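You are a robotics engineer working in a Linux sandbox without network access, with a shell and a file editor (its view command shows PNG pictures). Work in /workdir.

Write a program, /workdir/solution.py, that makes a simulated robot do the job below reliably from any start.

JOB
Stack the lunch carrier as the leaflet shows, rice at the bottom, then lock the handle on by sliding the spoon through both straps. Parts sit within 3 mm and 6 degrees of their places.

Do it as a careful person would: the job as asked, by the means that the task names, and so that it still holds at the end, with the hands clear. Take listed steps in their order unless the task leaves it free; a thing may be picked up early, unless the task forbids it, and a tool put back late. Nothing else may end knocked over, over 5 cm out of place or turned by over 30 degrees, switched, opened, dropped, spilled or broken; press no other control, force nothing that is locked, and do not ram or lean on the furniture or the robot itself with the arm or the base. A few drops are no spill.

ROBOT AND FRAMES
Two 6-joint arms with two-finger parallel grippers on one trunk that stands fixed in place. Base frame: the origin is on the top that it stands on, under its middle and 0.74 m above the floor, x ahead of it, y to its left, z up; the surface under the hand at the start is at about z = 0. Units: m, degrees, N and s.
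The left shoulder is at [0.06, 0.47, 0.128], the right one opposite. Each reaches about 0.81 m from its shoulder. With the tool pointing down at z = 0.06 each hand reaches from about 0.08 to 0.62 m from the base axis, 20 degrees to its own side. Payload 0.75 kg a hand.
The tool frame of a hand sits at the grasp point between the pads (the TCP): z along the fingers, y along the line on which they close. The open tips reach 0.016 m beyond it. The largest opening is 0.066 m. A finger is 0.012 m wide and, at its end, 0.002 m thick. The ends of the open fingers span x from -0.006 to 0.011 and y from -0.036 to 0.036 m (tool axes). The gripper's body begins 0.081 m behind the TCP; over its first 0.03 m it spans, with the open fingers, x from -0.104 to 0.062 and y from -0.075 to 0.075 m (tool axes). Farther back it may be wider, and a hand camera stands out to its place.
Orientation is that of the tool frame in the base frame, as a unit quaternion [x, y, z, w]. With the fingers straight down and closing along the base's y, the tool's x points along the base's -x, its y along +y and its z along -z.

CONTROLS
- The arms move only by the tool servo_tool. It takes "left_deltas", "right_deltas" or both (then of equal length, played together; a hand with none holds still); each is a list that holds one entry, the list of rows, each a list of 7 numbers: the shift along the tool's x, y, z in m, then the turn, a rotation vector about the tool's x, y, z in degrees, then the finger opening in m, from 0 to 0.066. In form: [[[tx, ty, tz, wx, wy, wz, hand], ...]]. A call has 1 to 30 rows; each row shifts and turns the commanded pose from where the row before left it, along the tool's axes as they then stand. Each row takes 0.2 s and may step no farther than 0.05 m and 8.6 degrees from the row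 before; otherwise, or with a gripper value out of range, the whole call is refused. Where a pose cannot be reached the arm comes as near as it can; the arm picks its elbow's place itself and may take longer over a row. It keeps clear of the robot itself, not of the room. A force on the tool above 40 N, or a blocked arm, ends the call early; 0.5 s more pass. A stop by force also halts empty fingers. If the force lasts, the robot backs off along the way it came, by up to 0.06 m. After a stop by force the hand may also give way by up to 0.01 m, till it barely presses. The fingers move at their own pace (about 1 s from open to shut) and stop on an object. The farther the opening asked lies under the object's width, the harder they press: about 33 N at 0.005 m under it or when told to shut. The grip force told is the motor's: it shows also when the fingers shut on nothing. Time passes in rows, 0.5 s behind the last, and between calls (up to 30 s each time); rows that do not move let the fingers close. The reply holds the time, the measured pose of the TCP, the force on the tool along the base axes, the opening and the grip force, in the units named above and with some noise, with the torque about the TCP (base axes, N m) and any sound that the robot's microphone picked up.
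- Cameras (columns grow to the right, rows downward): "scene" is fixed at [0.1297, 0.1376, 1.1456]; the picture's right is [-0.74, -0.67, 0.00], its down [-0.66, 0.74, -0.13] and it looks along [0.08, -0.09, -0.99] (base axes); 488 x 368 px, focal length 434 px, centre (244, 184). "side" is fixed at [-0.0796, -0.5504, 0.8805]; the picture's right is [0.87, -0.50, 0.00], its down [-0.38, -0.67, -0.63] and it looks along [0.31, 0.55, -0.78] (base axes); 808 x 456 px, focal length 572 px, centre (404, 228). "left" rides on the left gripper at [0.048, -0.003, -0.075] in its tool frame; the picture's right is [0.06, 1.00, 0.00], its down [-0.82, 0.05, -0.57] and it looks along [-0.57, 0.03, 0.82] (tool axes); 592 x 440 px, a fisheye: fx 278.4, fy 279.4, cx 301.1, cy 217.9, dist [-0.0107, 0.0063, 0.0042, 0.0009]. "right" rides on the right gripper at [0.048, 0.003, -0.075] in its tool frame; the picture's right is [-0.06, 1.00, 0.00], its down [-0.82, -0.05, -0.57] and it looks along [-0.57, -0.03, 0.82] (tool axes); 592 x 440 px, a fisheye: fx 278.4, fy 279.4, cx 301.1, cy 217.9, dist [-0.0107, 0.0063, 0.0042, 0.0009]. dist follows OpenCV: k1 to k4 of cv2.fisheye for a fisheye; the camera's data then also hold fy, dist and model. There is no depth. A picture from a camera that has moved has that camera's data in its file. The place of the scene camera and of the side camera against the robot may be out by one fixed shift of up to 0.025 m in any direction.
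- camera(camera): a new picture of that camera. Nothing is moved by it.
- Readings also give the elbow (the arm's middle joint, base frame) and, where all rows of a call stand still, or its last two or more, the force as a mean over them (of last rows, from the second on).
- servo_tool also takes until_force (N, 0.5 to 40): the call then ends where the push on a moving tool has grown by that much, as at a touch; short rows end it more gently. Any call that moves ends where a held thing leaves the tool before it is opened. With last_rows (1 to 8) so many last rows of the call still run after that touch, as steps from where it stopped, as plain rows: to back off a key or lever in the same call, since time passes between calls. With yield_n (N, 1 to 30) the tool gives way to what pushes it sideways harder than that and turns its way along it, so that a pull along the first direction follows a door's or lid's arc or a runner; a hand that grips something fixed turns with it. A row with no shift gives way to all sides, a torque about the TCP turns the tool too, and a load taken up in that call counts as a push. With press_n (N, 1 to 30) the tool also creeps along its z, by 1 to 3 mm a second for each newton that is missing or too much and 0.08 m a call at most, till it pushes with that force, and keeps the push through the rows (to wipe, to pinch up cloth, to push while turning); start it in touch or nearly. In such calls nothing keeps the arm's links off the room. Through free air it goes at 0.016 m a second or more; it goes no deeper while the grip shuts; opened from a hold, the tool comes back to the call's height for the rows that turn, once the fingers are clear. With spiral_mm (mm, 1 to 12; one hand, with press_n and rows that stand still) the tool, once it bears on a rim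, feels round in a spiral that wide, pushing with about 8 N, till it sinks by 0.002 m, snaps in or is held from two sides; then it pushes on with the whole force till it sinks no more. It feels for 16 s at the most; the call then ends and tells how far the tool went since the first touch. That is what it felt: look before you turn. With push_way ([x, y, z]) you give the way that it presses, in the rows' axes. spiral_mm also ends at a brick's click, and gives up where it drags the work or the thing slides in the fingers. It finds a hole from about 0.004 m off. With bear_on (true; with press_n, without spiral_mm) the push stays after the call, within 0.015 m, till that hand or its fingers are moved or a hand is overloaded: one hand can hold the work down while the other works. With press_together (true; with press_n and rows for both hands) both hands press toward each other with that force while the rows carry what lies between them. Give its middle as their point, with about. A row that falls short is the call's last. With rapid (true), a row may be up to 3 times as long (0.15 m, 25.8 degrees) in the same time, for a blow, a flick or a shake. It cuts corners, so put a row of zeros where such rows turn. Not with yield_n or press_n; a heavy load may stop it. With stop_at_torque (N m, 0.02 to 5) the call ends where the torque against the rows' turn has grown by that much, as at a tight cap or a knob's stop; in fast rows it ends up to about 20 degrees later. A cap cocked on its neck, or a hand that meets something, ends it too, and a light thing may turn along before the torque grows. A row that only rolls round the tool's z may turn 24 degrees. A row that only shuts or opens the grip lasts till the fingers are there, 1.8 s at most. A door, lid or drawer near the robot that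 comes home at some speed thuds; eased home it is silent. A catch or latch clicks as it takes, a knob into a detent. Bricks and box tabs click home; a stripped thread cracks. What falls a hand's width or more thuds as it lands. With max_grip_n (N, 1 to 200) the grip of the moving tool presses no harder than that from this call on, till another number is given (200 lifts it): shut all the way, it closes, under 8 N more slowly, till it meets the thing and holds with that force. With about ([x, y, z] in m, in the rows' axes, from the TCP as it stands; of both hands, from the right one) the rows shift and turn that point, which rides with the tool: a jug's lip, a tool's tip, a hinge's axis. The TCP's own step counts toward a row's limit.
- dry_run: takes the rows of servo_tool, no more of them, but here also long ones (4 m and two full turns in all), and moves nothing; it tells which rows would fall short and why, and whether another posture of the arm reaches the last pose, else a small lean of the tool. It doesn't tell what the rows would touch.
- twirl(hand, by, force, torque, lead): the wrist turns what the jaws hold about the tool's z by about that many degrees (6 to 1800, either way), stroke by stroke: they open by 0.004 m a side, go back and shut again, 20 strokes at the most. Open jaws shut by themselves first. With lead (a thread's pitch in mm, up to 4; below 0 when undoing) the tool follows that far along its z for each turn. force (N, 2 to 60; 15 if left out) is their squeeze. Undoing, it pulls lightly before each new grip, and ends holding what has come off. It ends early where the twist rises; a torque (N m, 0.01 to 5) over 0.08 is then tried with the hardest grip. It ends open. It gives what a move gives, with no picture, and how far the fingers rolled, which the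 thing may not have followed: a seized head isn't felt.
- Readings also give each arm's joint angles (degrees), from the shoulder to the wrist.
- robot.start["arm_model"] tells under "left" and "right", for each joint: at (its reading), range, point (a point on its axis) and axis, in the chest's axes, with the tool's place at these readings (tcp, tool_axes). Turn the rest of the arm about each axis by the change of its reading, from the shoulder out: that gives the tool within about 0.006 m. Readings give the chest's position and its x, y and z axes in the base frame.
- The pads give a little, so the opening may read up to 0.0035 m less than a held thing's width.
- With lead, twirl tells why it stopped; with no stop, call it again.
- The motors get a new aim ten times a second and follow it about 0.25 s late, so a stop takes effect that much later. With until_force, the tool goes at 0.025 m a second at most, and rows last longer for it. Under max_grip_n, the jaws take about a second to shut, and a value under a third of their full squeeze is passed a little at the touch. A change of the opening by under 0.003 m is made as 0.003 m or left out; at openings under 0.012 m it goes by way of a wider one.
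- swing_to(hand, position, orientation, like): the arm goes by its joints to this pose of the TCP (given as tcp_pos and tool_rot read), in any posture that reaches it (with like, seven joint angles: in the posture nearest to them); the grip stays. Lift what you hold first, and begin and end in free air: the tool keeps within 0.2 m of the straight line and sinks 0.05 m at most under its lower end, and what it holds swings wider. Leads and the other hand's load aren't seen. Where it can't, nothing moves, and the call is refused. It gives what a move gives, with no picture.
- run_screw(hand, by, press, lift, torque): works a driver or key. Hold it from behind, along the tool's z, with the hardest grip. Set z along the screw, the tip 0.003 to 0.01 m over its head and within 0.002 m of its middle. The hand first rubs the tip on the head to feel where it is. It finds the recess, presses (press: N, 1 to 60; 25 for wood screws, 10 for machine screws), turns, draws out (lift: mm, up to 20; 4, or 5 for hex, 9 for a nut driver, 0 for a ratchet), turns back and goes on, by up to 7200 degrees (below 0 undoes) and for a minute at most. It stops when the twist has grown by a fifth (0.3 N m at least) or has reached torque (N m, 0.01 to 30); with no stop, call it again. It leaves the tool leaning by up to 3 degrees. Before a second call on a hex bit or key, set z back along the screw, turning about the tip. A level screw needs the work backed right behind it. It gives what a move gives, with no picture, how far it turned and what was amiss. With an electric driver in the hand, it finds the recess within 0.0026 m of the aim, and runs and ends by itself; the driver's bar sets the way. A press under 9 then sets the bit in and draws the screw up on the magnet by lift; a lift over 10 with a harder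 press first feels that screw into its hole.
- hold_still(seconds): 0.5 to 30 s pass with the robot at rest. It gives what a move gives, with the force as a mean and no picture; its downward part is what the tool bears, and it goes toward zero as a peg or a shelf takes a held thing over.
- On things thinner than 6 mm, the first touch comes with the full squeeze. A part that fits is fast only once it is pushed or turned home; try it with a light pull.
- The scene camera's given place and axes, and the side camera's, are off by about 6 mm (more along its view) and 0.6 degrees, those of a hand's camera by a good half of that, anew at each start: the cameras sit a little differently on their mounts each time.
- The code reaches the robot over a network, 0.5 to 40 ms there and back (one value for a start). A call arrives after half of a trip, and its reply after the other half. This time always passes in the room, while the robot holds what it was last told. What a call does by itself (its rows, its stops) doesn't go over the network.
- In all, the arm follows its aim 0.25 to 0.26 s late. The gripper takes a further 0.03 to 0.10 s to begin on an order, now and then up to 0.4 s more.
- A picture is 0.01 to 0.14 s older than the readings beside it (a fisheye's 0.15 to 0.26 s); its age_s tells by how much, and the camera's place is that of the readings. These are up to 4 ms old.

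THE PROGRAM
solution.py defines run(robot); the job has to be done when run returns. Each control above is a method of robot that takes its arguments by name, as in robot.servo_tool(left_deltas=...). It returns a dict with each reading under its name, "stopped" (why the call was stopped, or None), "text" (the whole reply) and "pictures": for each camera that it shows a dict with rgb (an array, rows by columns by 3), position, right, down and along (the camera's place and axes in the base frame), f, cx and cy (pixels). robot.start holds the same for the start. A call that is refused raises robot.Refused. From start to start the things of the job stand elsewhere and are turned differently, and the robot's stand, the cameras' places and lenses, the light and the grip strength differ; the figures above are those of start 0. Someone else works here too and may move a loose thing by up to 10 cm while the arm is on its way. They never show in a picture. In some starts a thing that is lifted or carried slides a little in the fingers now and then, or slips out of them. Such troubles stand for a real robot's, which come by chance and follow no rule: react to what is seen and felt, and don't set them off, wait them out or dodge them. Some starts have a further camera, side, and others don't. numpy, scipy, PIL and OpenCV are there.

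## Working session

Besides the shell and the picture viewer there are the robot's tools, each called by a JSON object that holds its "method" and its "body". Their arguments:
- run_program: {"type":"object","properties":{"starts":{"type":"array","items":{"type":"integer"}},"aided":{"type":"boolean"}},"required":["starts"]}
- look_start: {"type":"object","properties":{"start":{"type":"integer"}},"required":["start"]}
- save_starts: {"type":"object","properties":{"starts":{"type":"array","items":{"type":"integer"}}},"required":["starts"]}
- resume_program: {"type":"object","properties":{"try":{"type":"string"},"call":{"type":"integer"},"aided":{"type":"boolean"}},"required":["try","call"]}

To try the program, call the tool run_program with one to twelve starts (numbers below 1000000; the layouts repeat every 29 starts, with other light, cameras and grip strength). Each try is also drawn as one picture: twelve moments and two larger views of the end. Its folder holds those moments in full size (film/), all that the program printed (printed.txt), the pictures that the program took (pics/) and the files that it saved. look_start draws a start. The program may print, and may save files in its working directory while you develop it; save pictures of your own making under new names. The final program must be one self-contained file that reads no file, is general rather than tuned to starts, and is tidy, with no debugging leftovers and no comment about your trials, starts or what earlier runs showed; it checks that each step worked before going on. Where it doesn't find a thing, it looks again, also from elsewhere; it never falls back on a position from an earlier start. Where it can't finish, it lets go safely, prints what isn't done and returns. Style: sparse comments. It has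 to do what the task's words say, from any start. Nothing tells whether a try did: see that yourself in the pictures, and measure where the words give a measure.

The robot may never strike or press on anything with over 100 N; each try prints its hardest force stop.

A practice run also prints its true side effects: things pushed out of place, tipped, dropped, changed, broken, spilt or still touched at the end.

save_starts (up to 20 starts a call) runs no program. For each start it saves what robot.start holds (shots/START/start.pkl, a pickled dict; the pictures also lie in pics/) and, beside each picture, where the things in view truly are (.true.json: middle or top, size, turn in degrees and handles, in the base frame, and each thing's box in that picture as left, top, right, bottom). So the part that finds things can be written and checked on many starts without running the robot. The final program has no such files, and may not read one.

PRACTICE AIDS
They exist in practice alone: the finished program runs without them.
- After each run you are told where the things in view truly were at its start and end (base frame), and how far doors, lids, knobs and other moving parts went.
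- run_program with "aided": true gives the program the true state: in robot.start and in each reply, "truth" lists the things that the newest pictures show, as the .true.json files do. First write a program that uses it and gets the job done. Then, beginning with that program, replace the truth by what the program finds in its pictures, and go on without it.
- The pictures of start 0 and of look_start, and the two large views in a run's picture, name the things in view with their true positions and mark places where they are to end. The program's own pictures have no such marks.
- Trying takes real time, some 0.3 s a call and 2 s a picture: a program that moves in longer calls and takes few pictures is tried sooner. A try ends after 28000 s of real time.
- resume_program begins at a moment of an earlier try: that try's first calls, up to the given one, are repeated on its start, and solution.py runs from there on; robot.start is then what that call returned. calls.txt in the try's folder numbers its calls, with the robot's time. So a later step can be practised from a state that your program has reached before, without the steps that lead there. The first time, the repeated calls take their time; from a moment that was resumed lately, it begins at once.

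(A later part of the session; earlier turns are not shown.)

```bash
cd /workdir && cat src/j_job.py
```

```text
ORDER = (*FOODS, 'lid', 'handle', 'spoon')
STAND = np.array([0.28, 0.04])
STRAP_TOP, PLATE_TOP = 0.248, 0.2323
SEATS = {**{food: 0.004 + 0.04 * i for i, food in enumerate(FOODS)}, 'lid': 0.205, 'handle': 0.229}
TURNS = {TIER: (0, 180), LID: range(0, 360, 15), HANDLE: (0, 180), SPOON: (0,)}
# The spoon's tip along the straps' line and above the handle's plate, and its dip in degrees.
SPOON_WAY = ((-0.1, 0.009, 0), (-0.08, 0.009, 0.5), (-0.067, 0.008, 1), (-0.066, 0.003, 1), (-0.066, 0, 1), (-0.052, 0, 0.7),
             (0, 0, 0.5), (0.051, 0, 0.4), (0.067, 0, 0.3), (0.0777, 0, 0), (0.0777, 0, 0))
SHOVED = np.r_[0.0045, 0.0045, 0, 0, 0, 3 * DEG]
ROCKED = spread(0.7, 2)
THREADED = np.r_[0.004, spread(1, 0.4)[1:]]


def way_in(part, turn):
    """The poses, against the frame's axis, by which a part goes in; the last is its place."""
    if part.shape is SPOON:
        return [flat(tip, 0, PLATE_TOP + above, 180) @ turned(EY, -dip) @ pose(EX * 0.1008) for tip, above, dip in SPOON_WAY]
    seat = SEATS[part.name]
    heights = {TIER: np.linspace(STRAP_TOP - 0.022, seat + 0.012, 3 if seat < 0.06 else 2),
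               LID: (seat + 0.01,), HANDLE: (STRAP_TOP + 0.004, STRAP_TOP - 0.01)}
    return [flat(0, 0, z, turn) for z in (STRAP_TOP + 0.009, *heights[part.shape], seat)]


class Job(Handler):
    """The steps of the leaflet."""

    stand, turn, stacked, fumbles, rightings, aside = None, None, 0, 0, 0, 0.0

    @property
    def frame(self):
        return self.named('frame')

    def carrier(self):
        """The frame and the parts that were seen to sit on it, from the bottom up."""
        return [self.frame, *map(self.named, ORDER[:self.stacked])]

    def axis(self):
        """The frame's level pose, with its x along the straps away from the right shoulder."""
        F = levelled(self.frame.pose(), self.frame.pose()[2, 3])
        return F if F[:3, 0] @ (F[:3, 3] - self.right.shoulder) > 0 else F @ turned(EZ, 180)

    def against_axis(self, part):
        return inv(self.axis()) @ part.pose()

    def courses(self, part, turns):
        ways = [way_in(part, turn) for turn in turns]
        return [[self.axis() @ P for P in (way[0], way[len(way) // 2], way[-1])] for way in ways]

    def seated(self, part):
        T, place, points = self.against_axis(part), way_in(part, 0)[-1], part.shape.balls[:, :3]
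        askew = part.shape.period and abs(wrap(yaw_of(T) - yaw_of(place), part.shape.period)) > 5
        rise = (carry(T, points) - carry(place, points))[:, 2]
        within = 0.002 if part.shape is SPOON else 0.0032
        return not askew and np.linalg.norm(gap(T, place)[:2]) < within and rise.max() < 0.0035 and rise.min() > -0.006

    def engaged(self, part):
        """Whether a part is on its way into the carrier, or in it."""
        x, y, z = self.against_axis(part)[:3, 3]
        if part.shape is SPOON:
            return -0.2 < x < 0.05 and abs(y) < 0.02 and z > 0.2
        return part is not self.frame and np.hypot(x, y) < 0.03

    def slacks(self, thing):
        threaded = thing.shape is SPOON and self.engaged(thing) and self.against_axis(thing)[0, 3] > -0.158
        return (THREADED,) if threaded else super().slacks(thing)

    def sees_carrier(self, view, slack=SHOVED):
        top = [part for part in self.carrier()[1:] if part.shape is not SPOON][-1:]
        fits = [self.see(view, self.frame, slack=slack)] + [self.see(view, part, slack=ROCKED) for part in top]
        return sum(fit.found.sum() for fit in fits) > 0.33 * sum(fit.extent for fit in fits) + 3

    def stand_frame(self):
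        """Sets the empty frame where both arms reach it, with its straps in line with the right arm."""
        self.find_carrier()
        frame = self.frame
        spots, now = self.spots(frame, 0.014), levelled(frame.pose(), frame.pose()[2, 3])
        cost = np.linalg.norm((spots[:, :2] - STAND) * (0.6, 1), axis=1) + 10 * spots[:, 2]
        for arm in self.arms:
            self.park(self.other(arm))
            for spot in spots[np.argsort(cost)[:12]]:
                turn = wrap(bearing(spot - self.right.shoulder) - yaw_of(now), 180)
                for by in (turn, turn - 180 * np.sign(turn)):
                    shift = np.r_[spot - now[:3, 3], 0, 0, by * DEG]
                    course, end = [raised(nudged(now, t * shift), 0.012) for t in np.linspace(0, 1, 30)], nudged(now, shift)
                    chosen = self.choose(arm, frame, now, GRIPS[FRAME], [course + [raised(end, 0.055)]])
                    if chosen and np.abs(np.diff(arm.joints(np.array(course) @ chosen[0]), axis=0)).max() < 30 * DEG:
                        return self.move_frame(arm, chosen[0], course, end)
        raise Trouble('the frame has no place to stand')

    def move_frame(self, arm, grip, course, end):
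        self.stand = None
        self.take(arm, self.frame, grip)
        arm.glide(arm.holding(course[0]), 0.005)
        arm.play(arm.joints(arm.holding(np.array(course))))
        arm.glide(arm.holding(raised(end, -0.002)), 0.004, free=False)
        self.let_go(arm, None, end, UPRIGHT)
        arm.grip(OPEN)
        self.see(self.picture(arm), self.frame, slack=MOVED)
        if tilt_of(self.frame.pose()) > 1.8:
            raise Trouble('the frame does not stand flat')
        self.frame.put(None, levelled(self.frame.pose(), end[2, 3]), UPRIGHT)
        self.stand = end
        if not (self.sees_carrier(self.look_at(arm, self.frame)) and self.stands()):
            raise Trouble('the frame does not stand where it was set')

    def stands(self):
        if self.stand is None:
            return False
        T = inv(self.stand) @ self.frame.pose()
        return np.linalg.norm(T[:2, 3]) < 0.018 and abs(wrap(yaw_of(T), 180)) < 10

    def lift(self, arm):
        """Takes the held thing off the table, or out of the carrier the way it goes in."""
        thing = arm.held
        if self.engaged(thing):
            x, _, z = (way_in(thing, 0)[0] - self.against_axis(thing))[:3, 3]
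            way = x * self.axis()[:3, 0] if thing.shape is SPOON else max(0, z) * EZ
            arm.withdraw(pose(way) @ arm.tool.pose(), 0.006)
        elif (arm.tool.pose() @ inv(arm.grasp))[2, 3] < 0.04:
            arm.glide(raised(arm.tool.pose(), 0.05))

    def relay(self, part, arm, courses):
        """Has a part set down where the arm can take it along one of the courses."""
        spots, choice = self.spots(part, 0.03), RELAY_GRIPS[part.shape]
        for helper in (self.other(arm), arm):
            self.park(self.other(helper))
            reach = np.max([np.linalg.norm(spots[:, :2] - a.shoulder[:2], axis=1) for a in (arm, helper)], 0)
            for spot in spots[np.argsort(np.maximum(reach, 0.36) + self.rng.uniform(0, 0.01, len(spots)))[:15]]:
                places = [flat(*spot, bearing(spot - arm.shoulder) + yaw) for yaw in (90, 270, 120, 300, 60, 240, 0, 180)]
                places = [P for P in places if self.choose(arm, part, P, GRIPS[part.shape], courses)]
                chosen = places and self.choose(helper, part, part.pose(), choice, [[raised(P, 0.04), P] for P in places])
                if chosen:
                    self.take(helper, part, chosen[0])
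                    self.lift(helper)
                    self.check_load(helper, self.picture(helper))
                    return self.set_down(helper, chosen[1][-1])
        raise Trouble(f'the {part.name} is out of reach')

    def fetch(self, arm, part):
        """Takes a part up with a grip that allows it to go in, and notes its turn against the frame's axis."""
        self.turn = None
        if part.shape is SPOON and self.misses % 2 and not self.engaged(part):
            self.relay(part, arm, self.courses(part, TURNS[SPOON]))
            self.fumbles += 1
            if self.fumbles % 2 == 0:
                self.park(self.other(arm))
                self.turn_over(arm, part)
        for _ in range(3):
            self.park(self.other(arm))
            courses = self.courses(part, TURNS[part.shape])
            chosen = self.choose(arm, part, part.pose(), GRIPS[part.shape], courses)
            if chosen:
                self.turn = yaw_of(inv(self.axis()) @ chosen[1][-1])
                self.take(arm, part, chosen[0])
                self.lift(arm)
                return self.check_load(arm, self.picture(arm))
            self.relay(part, arm, courses)
        raise Trouble(f'the {part.name} is out of reach')

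    def post(self, arm, part):
        """Sets the other hand where it sees a part go in and is out of the arm's way."""
        looker, toward = self.other(arm), yaw_of(self.axis())
        keep_off = list(arm.balls(arm.joints(arm.holding(np.array(self.courses(part, [self.turn])[0])))))
        if part.shape is TIER:
            points, pick = FRAME.balls[:, :3], ((0.18, 0.28), (45, 75), (toward + 30, toward + 75))
        else:
            points = mm(np.vstack([block((-70, -59, 0, 59, 70), (-15, 15), (230, 245)), block([0], (0, 14, 27), (280, 300))]))
            pick = (0.09, 0.15), (30, 55), (toward - 115, toward - 65)
        self.vantage(looker, carry(self.axis(), points), np.ones(len(points)), *pick, 0, keep_off)
        if not self.sees_carrier(self.picture(looker), 3 * SHOVED):
            raise Trouble('the carrier is not where it was')

    def watch(self, arm):
        """Looks at the load and the carrier with both hands."""
        own, others = self.picture(arm), self.picture(self.other(arm))
        self.check_load(arm, own)
        if not self.sees_carrier(others):
            raise Trouble('the carrier is not where it was')
        self.see(others, arm.held)
        self.sees_carrier(own, None)
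        note('rel', arm.held, self.frame)

    def centre(self, arm, P, within_mm):
        """Edges the held part to a pose till it is near enough along the straps' line, across it and in height."""
        for i in range(16):
            if (np.abs(gap(self.against_axis(arm.held), P)[:3]) < mm(within_mm)).all():
                break
            arm.glide(arm.holding(self.axis() @ P), 0.003)
            if i % 5 == 0:
                self.watch(arm)
        note('rel', arm.held, self.frame)
        note('centred', i, (P[:3, 3] * 1000).round(1), (gap(self.against_axis(arm.held), P)[:3] * 1000).round(1))

    def line_up(self, arm, stage, inside):
        """Takes the held part to a stage on its way in, looks at it and sets it right."""
        def goal():
            return arm.holding(self.axis() @ stage)

        arm.glide(goal(), np.clip(arm.miss(goal()) / 12, 0.003, 0.008))
        self.watch(arm)
        if inside and arm.miss(goal()) > 0.005:
            raise Trouble(f'the {arm.held.name} is caught on its way in')
        for _ in range(3):
            if arm.miss(goal()) < 0.0015:
                return
            arm.settle(goal(), 0.0011, 6)
            self.watch(arm)
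        if arm.miss(goal()) > 0.005:
            raise Trouble(f'the {arm.held.name} does not line up')

    def insert(self, arm, part, stages, place):
        """Takes the held part by stages to its place, and lets go once it is seen there."""
        for i, stage in enumerate(stages):
            self.line_up(arm, stage, i > 0)
            if part.shape is HANDLE and i == 1:
                self.centre(arm, stage, (0.5, 1.5, 2.5))
        if part.shape is HANDLE:
            self.centre(arm, raised(place, 0.0007), (1, 0.2, 1.2))
            self.aside = self.against_axis(part)[1, 3]
        elif part.shape is SPOON:
            self.centre(arm, place, (0.6, 1.2, 1.5))
        else:
            arm.glide(arm.holding(self.axis() @ raised(place, -0.0035)), 0.003, free=False)
            self.watch(arm)
        if not self.seated(part):
            raise Trouble(f'the {part.name} does not go home')
        self.let_go(arm, self.frame, self.axis() @ place, 2 * BUILT)

    def adjust(self, part, stage, place):
        """Takes hold of a part that is nearly in its place and sets it right."""
        self.park(self.left)
        chosen = self.choose(self.right, part, part.pose(), GRIPS[part.shape], [[self.axis() @ place]], lifted=False)
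        if not chosen:
            raise Trouble(f'the {part.name} is out of reach')
        self.turn = yaw_of(place)
        self.take(self.right, part, chosen[0])
        self.post(self.right, part)
        self.insert(self.right, part, [stage], place)

    def inspect(self, part, hands):
        self.stacked = ORDER.index(part.name)
        views = [self.picture(hand) for hand in hands]
        for view in views:
            self.sees_carrier(view)
        seen = [self.see(view, part, slack=self.slacks(part)[0]).good for view in views]
        note('rel', part, self.frame)
        if not (any(seen) and self.seated(part)):
            raise Trouble(f'the {part.name} does not sit in its place')
        self.stacked += 1

    def fit(self, part, offset):
        arm = self.left if part.shape is TIER else self.right
        if not (self.stacked or self.stands() or self.engaged(part)):
            if arm.held:
                self.set_down(arm, part.home)
            self.stand_frame()
        if part.shape is SPOON and not arm.held and self.engaged(part) and self.against_axis(part)[0, 3] > -0.036:
            self.adjust(part, *way_in(part, 0)[-2:])
        else:
            if not arm.held:
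                self.fetch(arm, part)
            self.post(arm, part)
            *stages, place = way_in(part, self.turn)
            stages = pose(offset) @ np.array(stages)
            self.travel(arm, arm.holding(self.axis() @ stages[0]))
            self.insert(arm, part, stages, place)
        self.inspect(part, (arm, self.other(arm)))
        if part.shape is TIER:
            arm.glide(raised(arm.tool.pose(), STRAP_TOP - 0.03 - SEATS[part.name]), 0.02)

    def right_handle(self):
        """Sets the handle level if it leans off the straps' narrow shoulders; tells whether it was moved."""
        handle, views = self.named('handle'), [self.picture(hand) for hand in self.arms]
        for view in views:
            self.sees_carrier(view)
        place = flat(0, 0, SEATS['handle'], 180 * round(yaw_of(self.against_axis(handle)) / 180))
        handle.put(self.frame, self.axis() @ place, spread(1, 3))
        for view in views:
            self.see(view, handle)
        note('rel', handle, self.frame)
        lean = self.against_axis(handle)[1, 2]
        if abs(lean) < 1.6 * DEG:
            return False
        if self.rightings == 6:
            print(f'the handle still leans by {abs(lean) / DEG:.0f} degrees')
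            return False
        self.rightings += 1
        place[1, 3] = np.clip(self.aside - 0.0005 * np.sign(lean), -0.001, 0.001)
        self.adjust(handle, raised(place, 0.0015), place)
        self.named('spoon').loosen(THREADED / 2)
        return True

    def clear(self, arm, keep):
        """Gets a hand clear of everything; what it still holds is put back, unless it may keep a sound grip."""
        arm.pause()
        thing = arm.held
        if thing and grips(arm, thing) and thing not in self.carrier()[1:]:
            self.lift(arm)
            if not (self.sees_load(arm, self.picture(arm)) and keep and arm.load_tilt() < 7):
                self.put_back(arm)
            return
        if thing:
            arm.held = None
            if thing is self.frame:
                thing.put(None, levelled(thing.pose()), UPRIGHT)
            elif self.engaged(thing):
                T = thing.pose()
                thing.put(self.frame, T if thing.shape is SPOON else levelled(T, self.axis()[2, 3] + SEATS[thing.name]), SLID)
            else:
                thing.put(None, levelled(thing.pose(), RESTS[thing.shape][0]), NEW)
        if arm.asked == 0:
            arm.grip(min(OPEN, arm.opening + 0.012))
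        if self.room(arm, arm.q[None])[0] < 0.015:
            arm.retreat(0.04)

    def find_carrier(self):
        """Looks at the frame and, where it has been moved, for it."""
        for widen in (0, 3, 8, 8) if self.stacked else (0,):
            with self.above(OVER_FRAME if widen else OVER_PARTS):
                view = self.look_at(self.lookers(self.frame)[0], self.frame)
            if widen:
                self.frame.loosen(widen * SHOVED)
                self.see(view, self.carrier()[-1], 0.4)
            if self.sees_carrier(view, 3 * SHOVED):
                return
        self.find_again(self.frame)

    def recover(self, keep):
        """Gets the hands clear after a trouble, and looks where things are now."""
        for arm in self.arms:
            self.clear(arm, keep and self.turn is not None and arm.held is not self.frame)
        self.find_carrier()
        part = self.handled
        if part is None or part in self.carrier() or any(arm.held for arm in self.arms):
            return
        if self.engaged(part) and any(self.see(self.look_at(hand, part), part, 0.4, 2 * SLID).good for hand in self.lookers(part)):
            self.stacked += int(self.seated(part))
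        else:
            part.put(None, levelled(part.pose()), NEW)
            self.find_again(part)

    def do(self):
        self.survey()
        note('surveyed')
        troubles = 0
        for _ in range(40):
            try:
                if troubles:
                    self.recover(keep=troubles % 3 > 0)
                if self.stacked < len(ORDER):
                    self.fit(self.named(ORDER[self.stacked]), self.rng.normal(0, 0.001, 3) * (troubles > 1))
                elif not self.right_handle():
                    self.face(self.right, self.named('spoon'))
                    return self.inspect(self.named('spoon'), self.arms[::-1])
                troubles = 0
            except Trouble as trouble:
                print(trouble)
                note('TROUBLE', trouble)
                troubles += 1
                if troubles == 10:
                    return

    def leave(self):
        """Lets go of anything that is held and takes the hands away."""
        for arm in self.arms:
            if arm.held or arm.asked == 0:
                attempt(self.clear, arm, False)
            if arm.held:
                attempt(lower, arm, levelled(arm.held.pose(), BOARD.level))
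                attempt(self.let_go, arm, None, arm.held.pose(), NEW)
        if self.frame:
            attempt(self.park, self.right)
            attempt(self.park, self.left)


def run(robot):
    job = Job(robot)
    attempt(job.do)
    job.leave()
    undone = ORDER[job.stacked:]
    print('not in place: ' + ', '.join(undone) if undone else 'the carrier is stacked and locked')
```

```bash
cd /workdir && cat src/h_scout.py src/i_handler.py src/g_finder.py
```

```text
TABLE = block(np.arange(0.12, 0.53, 0.025), np.arange(-0.42, 0.63, 0.025), [0.03])
OVER_FRAME, OVER_PARTS = 0.25, 0.06


def pointing(p, yaw, lean=0.0, toward=0.0):
    """A tool pose with the fingers down, tipped by lean degrees toward a bearing."""
    return pose(p) @ turned(heading(toward - 90), lean) @ turned(EZ, yaw) @ DOWN


class Scout(World):
    """Chooses where to look from, and finds what is missing."""

    def vantage(self, arm, points, worth, distances, leans, towards=(0, 360), upward=2, keep_off=()):
        """Takes a hand to where its camera shows the most worth among points; returns how well each is shown."""
        rng, count, camera = self.rng, 3000, arm.blank
        toward, lean = rng.uniform(*towards, count) * DEG, rng.uniform(*leans, count) * DEG
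        T = hinge(2, toward) @ hinge(1, -lean) @ hinge(2, rng.uniform(0, 2 * np.pi, count)) @ DOWN
        aim = points[rng.choice(len(points), count, p=worth / worth.sum())]
        T[:, :3, 3] = aim - T[:, :3, 2] * rng.uniform(*distances, (count, 1))
        q = arm.joints(T)
        fit = (leeway(q) > 4) & (T[:, 2, 3] > self.floor + 0.04)
        eyes, q, T = T[fit] @ arm.camera.local, q[fit], T[fit]
        rays = points - eyes[:, None, :3, 3]
        quality = np.minimum(1, (distances[0] + 0.08) / np.linalg.norm(rays, axis=-1)) * np.abs(unit(rays)[..., 2]) ** upward
        quality *= camera.clear[camera.index(camera.lens(rays @ eyes[:, :3, :3]))]
        ease = 1 - 0.04 * np.abs(q - arm.q).sum(1) - 0.5 * np.maximum(0, q[:, 1] - 20 * DEG)
        best = np.argsort(-(quality @ worth) * ease)[:900]
        best = best[self.room(arm, q[best], opening=OPEN, keep_off=keep_off) > 0.022][:30]
        camera.balls = np.vstack([self.other(arm).balls(self.other(arm).q), *keep_off])
        camera.screens = [(t.shape, t.pose()) for t in self.things if t.shape is not BOARD]
        for i in best:
            camera.T = eyes[i]
            quality[i] *= camera.shows(points + 0.004 * unit(eyes[i, :3, 3] - points))
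        for i in sorted(best, key=lambda i: -(quality[i] @ worth) * ease[i])[:6]:
            path = Route(self, arm, T[i]).postures(0.04)
            if path is not None:
                arm.play(path)
                arm.grip(OPEN)
                return quality[i]
        raise Trouble(f'the {arm.side} hand finds no place to look from')

    def scan(self, arm, worth, count):
        """Pictures of the table that between them cover what is worth seeing; worth is used up."""
        views = []
        for _ in range(count):
            worth *= 1 - 0.6 * self.vantage(arm, TABLE, worth, (max(0.16, self.floor + 0.02), 0.33), (0, 28))
            views.append(self.picture(arm))
        return views

    def survey(self):
        for arm in self.arms:
            T = arm.tool.pose()
            outward = bearing(T[:3, 3] - arm.shoulder)
            higher = (pointing((*T[:2, 3], 0.3), yaw_of(T @ DOWN), lean, outward) for lean in range(0, 45, 3))
            arm.grip(OPEN)
            arm.glide(next((P for P in higher if leeway(arm.joints(P)) > 2), T), 0.02)
        for _ in range(4):
            missing = [name for name in self.look_round() if SHAPES[name] is not BOARD]
            if not missing:
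                return
            self.things = []
            for arm in self.arms:
                arm.forget()
        raise Trouble('not found: ' + ', '.join(missing))

    def look_round(self):
        """Looks over the table with both hands; returns what is missing, or all names if their pictures disagree."""
        worths = [np.where(side * TABLE[:, 1] > 0.06 * side - 0.1, 1.0, 0.02) for side in (1, -1)]
        finder = Finder(self, [])
        for count in (4, 2, 2, 2):
            with self.above(OVER_PARTS if self.named('frame') else OVER_FRAME):
                for arm, worth in zip(self.arms, worths):
                    finder.views += self.scan(arm, worth, count)
            if not self.things:
                finder.find_pots()
            missing = [name for name in dict.fromkeys(('frame', *SHAPES)) if not (self.named(name) or finder.search(name))]
            if finder.agreement() < 0.3:
                return list(SHAPES)
            if not missing:
                break
        return missing

    def lookers(self, thing):
        """The empty hands, the nearer one first."""
        empty = [arm for arm in self.arms if not arm.held]
        return sorted(empty, key=lambda arm: np.linalg.norm(thing.pose()[:3, 3] - arm.shoulder))

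    def face(self, arm, thing):
        points = carry(thing.pose(), thing.shape.balls[:, :3])
        self.vantage(arm, points, np.ones(len(points)), (0.14, 0.3), (10, 60), upward=0)

    def look_at(self, arm, thing):
        self.face(arm, thing)
        return self.picture(arm)

    def find_again(self, thing):
        """Looks for a thing that has left its place, first near it, then all over the table."""
        away, hands = np.linalg.norm(TABLE[:, :2] - thing.pose()[:2, 3], axis=1), self.lookers(thing)
        for hand, reach in ((0, 0.09), (0, 0.14), (-1, 0.2), (0, 0.5), (-1, 0.5)):
            with self.above(OVER_FRAME if thing.shape is FRAME else OVER_PARTS):
                views = self.scan(hands[hand], np.exp(-0.5 * (away / reach) ** 2), 3)
            if Finder(self, views).search(thing.name):
                return
        raise Trouble(f'the {thing.name} is not found again')


PAD = 0.004
MOVED = np.r_[0.012, 0.012, 0.002, 2 * DEG, 2 * DEG, 8 * DEG]
SLID = spread(3, 4)
BUILT = spread(0.7, 0.5)


def pinch(point, closing, depth, lean=0.0, roll=0.0):
    """A grip on a point that lies depth beyond the TCP, closing along a bearing; lean turns it about that line, roll across it."""
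    return pose(point) @ turned(EZ, closing - 90) @ DOWN @ turned(EY, lean) @ turned(EX, roll) @ pose((-PAD, 0, -depth))


def rim_grips(offsets):
    return [(abs(offset) / 10 + abs(lean) / 6,
             pinch(0.0528 * heading(side + offset) + 0.045 * EZ, side + offset + flip, 0.003, lean))
            for side in (90, 270) for offset in offsets for flip in (0, 180) for lean in (0, -10, 10)]


# For each shape, the grips to choose from as (cost, tool pose in the shape's frame).
GRIPS = {
    TIER: rim_grips((0, -6, 6, -12, 12)),
    FRAME: [(abs(lean) / 10, pinch((x, 0, 0.226), closing, 0.0, lean))
            for x in (-0.0593, 0.0593) for closing in (0, 180) for lean in (0, -15, 15, -30, 30)],
    LID: [(lean / 10, pinch((0, 0, 0.019), closing, 0.009, lean)) for closing in range(0, 360, 15) for lean in (15, 22, 29, 36)],
    HANDLE: [(abs(roll) / 10, pinch((0, 0, 0.05), closing, 0.002, 0, roll)) for closing in (0, 180) for roll in range(-42, 43, 6)],
    SPOON: [(abs(lean) / 10, pinch((0.0783, 0, 0.002), 270, 0.008, lean)) for lean in (0, -10, 10)]}
RELAY_GRIPS = {
    **GRIPS,
    TIER: rim_grips((0, -20, 20, -40, 40)),
    SPOON: [(0, pinch((x, 0, 0.0015), closing, 0.01)) for x in (0.015, 0.025, 0.035) for closing in (90, 270)]}
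TIP_GRIPS = [(0, pinch((-0.086, 0, 0.0015), closing, 0.01)) for closing in (90, 270)]
OPENINGS = {TIER: 0.026, FRAME: 0.03, LID: 0.046, HANDLE: 0.044, SPOON: 0.048}
STEM_OPENING, BOWL_WIDTH = 0.02, 0.0245
WIDTHS = {TIER: (0.0015, 0.007), FRAME: (0.001, 0.007), LID: (0.016, 0.026), HANDLE: (0.009, 0.018), SPOON: (0.007, 0.031)}


def grips(arm, thing):
    low, high = WIDTHS[thing.shape]
    return low < arm.opening < high


def lower(arm, T):
    arm.glide(arm.holding(raised(T, 0.008)))
    arm.settle(arm.holding(raised(T, 0.008)), 0.002, 2)
    arm.glide(arm.holding(raised(T, -0.002)), 0.004, free=False)


def arc_down(arm, T):
    """Tool poses that lay the spoon at T in an arc about its tip, so that it turns back if it hangs in the fingers."""
    length = arm.pivot[0] - SPOON.balls[:, 0].min()
    steepest = np.arcsin(np.clip(gap(arm.tool.pose(), T @ arm.grasp)[2] / length, 0.25, 0.97))
    angles = steepest * (1 - eased(int(25 * steepest) + 6))
    return np.array([T @ pose(length * ((np.cos(a) - 1) * EX + np.sin(a) * EZ)) @ arm.grasp for a in angles])


def somersault():
    """Moves of the spoon's tip that raise it till the spoon hangs, swing that past the plumb line and lay it down end for end."""
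    tip, length, lean = pose(-0.086 * EX), 0.186, 40
    way = [pose(t * (length + 0.01) * EZ) for t in eased(20)]
    way += [way[-1] @ turned(EY, t * lean) for t in eased(10)]
    way += [pose(length * (np.sin(a) * EX + np.cos(a) * EZ)) @ turned(EY, lean * np.cos(a)) for a in eased(40) * np.pi / 2]
    return tip @ np.array(way) @ inv(tip)


class Handler(Scout):
    """Takes things up and sets them down."""

    handled, misses = None, 0

    def merit(self, arm, tools, thing):
        """How comfortably an arm takes each row of tool poses; below zero it cannot."""
        q = arm.joints(np.array(tools))
        merit = np.minimum(leeway(q).min(1) - 1, 10)
        may_graze = 0.006 if thing.shape is SPOON else 0
        for i in np.flatnonzero(merit > 0):
            merit[i] = min(merit[i], 1000 * (self.room(arm, q[i], thing, OPENINGS[thing.shape]).min() + may_graze))
        return merit

    def choose(self, arm, thing, T, choice, courses, lifted=True):
        """The best of a choice of grips on a thing at T, and the course (poses of the thing) that it allows; or None."""
        standoff = 0.062 if thing.shape is FRAME else 0.08
        picks = self.merit(arm, [[T @ G, backed(T @ G, standoff), raised(T @ G, lifted * standoff)] for _, G in choice], thing)
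        options = []
        for (cost, G), pick in zip(choice, picks):
            if pick > 0:
                for course, place in zip(courses, self.merit(arm, [[P @ G for P in course] for course in courses], thing)):
                    if place > 0:
                        options.append((min(pick, place) + 0.2 * (pick + place) - cost + self.rng.normal(0, 0.2), G, course))
        return max(options, key=lambda option: option[0])[1:] if options else None

    def spots(self, thing, margin):
        """Points where a thing can stand free, wholly on the table or on a board."""
        points = block(np.arange(0.12, 0.44, 0.01), np.arange(-0.36, 0.5, 0.01), [0.01])
        footprint = max(0.058, np.hypot(*thing.shape.balls[:, :2].T).max() - 0.01)
        off_edge = footprint + (0.02 if thing.shape is FRAME else 0.002)
        free = np.min([np.linalg.norm(points - p * (1, 1, 0), axis=1) - r
                       for p, r in ((EZ, 0.08), (self.left.shoulder, 0.14), (self.right.shoulder, 0.14))], 0) > footprint
        rests = np.zeros(len(points))
        for other in self.things:
            local = carry(inv(levelled(other.pose())), points)
            if other.shape is BOARD:
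                beyond = np.abs(local[:, :2]) - other.shape.pieces[0].points[:, :2].max(0)
                inside = beyond.max(1) < -off_edge
                free &= inside | (np.linalg.norm(beyond.clip(0), axis=1) > off_edge)
                rests[inside] = BOARD.level
            elif other is not thing:
                free &= np.linalg.norm(local[:, None, :2] - other.shape.balls[:, :2], axis=2).min(1) > footprint + margin
        return np.c_[points[:, :2], rests - min(0, thing.shape.balls[:, 2].min())][free]

    def park(self, arm):
        outward = heading(-25 if arm is self.left else 25)
        self.travel(arm, pointing(arm.shoulder * (1, 1, 0) + 0.3 * outward + 0.22 * EZ, bearing(outward)))

    def take(self, arm, thing, grip):
        """Brings the open fingers round a thing in stages, looking whether it is still there, and shuts them."""
        note('take', thing.name, arm.side, 'q', (arm.joints(thing.pose() @ grip) / DEG).round())
        self.handled = thing
        stages = (0.062, 0.04, 0.0) if thing.shape is FRAME else (0.08, 0.03, 0.0)
        # Off its rests the spoon lies so low that the fingertips stand on the board, which they drag along as they shut.
        low = thing.shape is SPOON and (thing.pose() @ grip)[2, 3] < 0.025
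        by_bowl = thing.shape is SPOON and grip[0, 3] > 0.05
        opening = STEM_OPENING if low and not by_bowl else OPENINGS[thing.shape]
        self.travel(arm, backed(thing.pose() @ grip, stages[0]))
        arm.grip(OPEN)
        for before, distance in zip(stages, stages[1:]):
            fit = self.see(self.picture(arm), thing, slack=MOVED)
            if not fit.good or fit.jumped and (fit.share < 0.45 or np.linalg.norm(fit.shift[:3]) > 0.008):
                raise Trouble(f'the {thing.name} is not where it was')
            arm.grip(opening if distance == 0 else OPENINGS[thing.shape])
            if distance == 0:
                arm.settle(backed(thing.pose() @ grip, before - 0.005), 0.002, 2)
            arm.glide(backed(thing.pose() @ grip, distance), free=distance > 0 or not low)
        goal = thing.pose() @ grip
        if low:
            goal[2, 3] = arm.tool.pose()[2, 3]
        arm.settle(goal, 0.0014, 3)
        self.misses += 1
        arm.grip(0.0)
        note('gripped', arm.opening)
        if not grips(arm, thing) or by_bowl and arm.opening < BOWL_WIDTH:
            raise Trouble(f'the fingers have missed the {thing.name}')
        self.misses = 0
        if thing.parent is None:
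            thing.home = thing.pose()
        arm.held, arm.grasp, arm.pivot = thing, grip, carry(grip, (PAD, 0, 0.006))
        thing.put(arm.tool, thing.pose(), BUILT)
        thing.loosen(SLID, arm.pivot)

    def slacks(self, thing):
        """How far a thing may have slid, first a little and then a lot."""
        return SLID, 3 * SLID

    def sees_load(self, arm, view):
        """Measures how the held thing sits in the fingers."""
        load = arm.held
        load.loosen(spread(0.2, 0.3), arm.pivot)
        return grips(arm, load) and any(self.see(view, load, 0.33, slack, arm.pivot).good for slack in self.slacks(load))

    def check_load(self, arm, view):
        if not self.sees_load(arm, view):
            raise Trouble(f'the {arm.held.name} is not seen in the fingers')
        if arm.load_tilt() > (9 if arm.held.shape is SPOON else 18):
            raise Trouble(f'the {arm.held.name} has turned in the fingers')

    def let_go(self, arm, parent, T, sigma):
        thing, arm.held = arm.held, None
        thing.put(parent, T, sigma)
        arm.grip(OPENINGS[thing.shape])
        arm.retreat(0.055 if thing.shape is FRAME else 0.032)

    def set_down(self, arm, T):
        """Lowers the held thing and lets go at T, or where its way down is stopped."""
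        thing = arm.held
        if thing.shape is SPOON:
            arc = arc_down(arm, T)
            self.travel(arm, raised(arc[0], 0.008))
            attempt(arm.play, arm.joints(arc), False)
        else:
            self.travel(arm, arm.holding(raised(T, 0.03)))
            self.sees_load(arm, self.picture(arm))
            attempt(lower, arm, T)
        self.let_go(arm, None, T, UPRIGHT if thing.shape is FRAME else LYING)
        self.see(self.picture(arm), thing)

    def put_back(self, arm):
        """Sets the held thing down where it was taken or, if the hand cannot be there, nearby."""
        home, spots = arm.held.home, self.spots(arm.held, 0.03)
        spots = spots[np.argsort(np.linalg.norm(spots - home[:3, 3], axis=1))[:300:10]]
        places = [home] + [flat(*spot, yaw_of(home) + turn) for spot in spots for turn in (0, 40, -40, 90, -90)]
        merit = self.merit(arm, [[raised(P, height) @ arm.grasp for height in (0.03, 0.015)] for P in places], arm.held)
        self.set_down(arm, places[np.argmax(merit > 0)])

    def turn_over(self, arm, spoon):
        """Lays the spoon on its other side, if there is room; lying hollow side down, its bowl gives no hold."""
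        home = levelled(spoon.pose(), spoon.pose()[2, 3] + 0.003)
        chosen = self.choose(arm, spoon, home, TIP_GRIPS, [home @ somersault()])
        note('turn over', bool(chosen), home[:3, 3].round(3), round(yaw_of(home)))
        if not chosen:
            return
        self.take(arm, spoon, chosen[0])
        try:
            arm.pause(max_grip_n=3)
            arm.play(arm.joints(home @ somersault() @ arm.grasp), free=False)
        finally:
            arm.pause(max_grip_n=200)
        self.let_go(arm, None, home @ turned(EZ, 180), NEW)
        self.find_again(spoon)


LYING = np.r_[0.003, 0.003, 0.004, 3 * DEG, 3 * DEG, 2 * DEG]
NEW = np.r_[0.03, 0.03, 0.004, 3 * DEG, 3 * DEG, 10 * DEG]
STANDING = np.r_[0.03, 0.03, 0.0003, 0.1 * DEG, 0.1 * DEG, 10 * DEG]
UPRIGHT = np.minimum(STANDING, 2 * LYING)
RESTS = {POT: (0.008,), TIER: (0.008, 0), FRAME: (0,), BOARD: (0,),
         LID: (0.008, 0), HANDLE: (0.008, 0), SPOON: (0.019, 0.009, 0.001)}
# The leaflet's order from the bottom up, with each food's hue, saturation and brightness, and how much these vary.
FOODS = {'rice': ((47, 0.1, 222), (45, 0.055, 40)),
         'sambar': ((18, 0.63, 200), (5, 0.14, 45)),
         'kootu': ((48, 0.55, 205), (6, 0.12, 40)),
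         'beans': ((97, 0.4, 135), (14, 0.13, 40)),
         'beetroot': ((343, 0.45, 92), (9, 0.13, 35))}
SHAPES = {**dict.fromkeys(FOODS, TIER), 'frame': FRAME, 'handle': HANDLE, 'lid': LID, 'spoon': SPOON,
          'board': BOARD, 'other board': BOARD}


class Finder:
    """Finds things in a set of pictures."""

    def __init__(self, world, views):
        self.world, self.views = world, views

    def recall(self):
        """Each view in turn, with its arm as it stood then."""
        readings = [arm.reading for arm in self.world.arms]
        for view in self.views:
            view.arm.stands_at(view.reading)
            view.T = view.arm.camera.pose()
            yield view
        for arm, reading in zip(self.world.arms, readings):
            arm.stands_at(reading)

    def prepare(self, view, thing):
        self.world.screen(view, thing)
        view.open = view.clear > 0
        for shape, T in view.screens:
            view.open &= ~view.silhouette(shape, T, 2)

    def judge(self, views, shape, T):
        """How well the worst part of a shape shows near a pose, and the pose as the best view has it."""
        sigma = np.minimum(LYING, STANDING * 3) if shape in (FRAME, BOARD) else LYING
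        views = sorted(views, key=lambda view: -view.outline(shape, T, 12.0)[:, 6].sum())[:4]
        fits = [locate(view, shape, T, np.diag(sigma ** 2)) for view in views]
        found, shown = np.sum([(fit.found, fit.shown) for fit in fits], 0)
        shares = found / (shown + 6)
        return (shares.min() + shares.mean()) / 2, max(fits, key=lambda fit: fit.found.sum()).T

    def candidates(self, views, shape, name):
        known = [t for t in self.world.things if t.name != name and (t.shape is BOARD) == (shape is BOARD)]
        for rest in RESTS[shape]:
            for T in sweep(views, shape, rest, 6):
                if all(np.hypot(*gap(t.pose(), T)[:2]) > (0.2 if shape is BOARD else 0.03) for t in known):
                    yield T

    def search(self, name):
        """Looks for a thing all over the table and, if it is there, tells the filter."""
        shape, thing = SHAPES[name], self.world.named(name)
        for view in self.recall():
            self.prepare(view, thing)
        poses = [T for T in self.candidates(self.views, shape, name) if shape is not TIER or food_in(self.views, T) == name]
        judged = [self.judge(self.views, shape, T) for T in poses]
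        proof, T = max(judged, key=lambda pair: pair[0], default=(0, None))
        note('search', name, sorted(round(float(j[0]), 2) for j in judged)[::-1][:3])
        if proof < 0.3:
            return None
        T, sigma = (levelled(T), STANDING) if shape in (FRAME, BOARD) else (levelled(T, T[2, 3]) if shape is SPOON else T, NEW)
        thing = thing or self.world.add(name, shape, T, sigma)
        thing.put(None, T, np.minimum(sigma, 1.5 * LYING))
        for view in self.recall():
            self.world.see(view, thing)
        return thing

    def agreement(self):
        """The least share of a thing's outline that either hand finds in its pictures; a mere glimpse counts as a half."""
        things = [thing for thing in self.world.things if thing.shape is not BOARD]
        found, shown = np.zeros((2, 2, len(things)))
        for view in self.recall():
            fits, side = [self.world.compare(view, thing)[0] for thing in things], self.world.arms.index(view.arm)
            found[side] += [fit.found.sum() for fit in fits]
            shown[side] += [fit.extent for fit in fits]
        note('agreement', sorted((round(float((f + 30) / (s + 60)), 2), a + t.name, int(s)) for a, F, S in zip('lr', found, shown) for t, f, s in zip(things, F, S))[:2])
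        return ((found + 30) / (shown + 60)).min(initial=1)

    def find_pots(self):
        """Finds the pots with coloured food, which set the arms right, and then their lugs."""
        world = self.world
        for view in self.recall():
            view.screens = []
            sizes = {pot: view.outline(POT, pot.pose())[:, 6].sum() for pot in world.things}
            for pot in sorted(sizes, key=sizes.get, reverse=True):
                if sizes[pot] > 70:
                    world.see(view, pot, 0.45)
            self.prepare(view, None)
            fits = [locate(view, POT, T, np.diag(LYING ** 2)) for T in self.candidates([view], POT, None)]
            for fit in sorted(fits, key=lambda fit: -fit.value):
                if fit.value > 0.5 and fit.extent > 90 and food_in([view], fit.T) not in (None, 'rice'):
                    world.see(view, world.add('pot', POT, flat(*fit.T[:2, 3], 0.008), NEW))
                    view.T = view.arm.camera.pose()
        for tier in list(world.things):
            for view in self.recall():
                world.screen(view, tier)
            food = food_in(self.views, tier.pose())
            if food in (None, 'rice') or world.named(food):
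                world.things.remove(tier)
                continue
            tier.name, tier.shape, tier.local = food, TIER, best_turn(self.views, TIER, tier.pose())
            for view in self.recall():
                world.see(view, tier)


def food_in(views, T):
    """The name of the food in a tier at this pose as the steepest views show it, or None."""
    points = carry(T, mm(lathe((8, 30), (16, 30), (24, 30), (30, 30), n=16)))
    colours = np.vstack([view.sample(view.pixels(points)[None])[0] for view in views])
    steep = np.hstack([unit(view.T[:3, 3] - points)[:, 2] * view.shows(points) for view in views])
    colours = colours[steep > max(0.62, np.sort(steep)[-30] - 0.1)]
    if len(colours) < 20:
        return None
    hsv = cv2.cvtColor(np.float32([[np.percentile(colours, 25, 0)]]), cv2.COLOR_RGB2HSV)[0, 0]
    unlike = {name: np.linalg.norm(np.r_[wrap(hsv[0] - usual[0]), hsv[1:] - usual[1:]] / sigma)
              for name, (usual, sigma) in FOODS.items()}
    name = min(unlike, key=unlike.get)
    return name if unlike[name] < 5 else None
```

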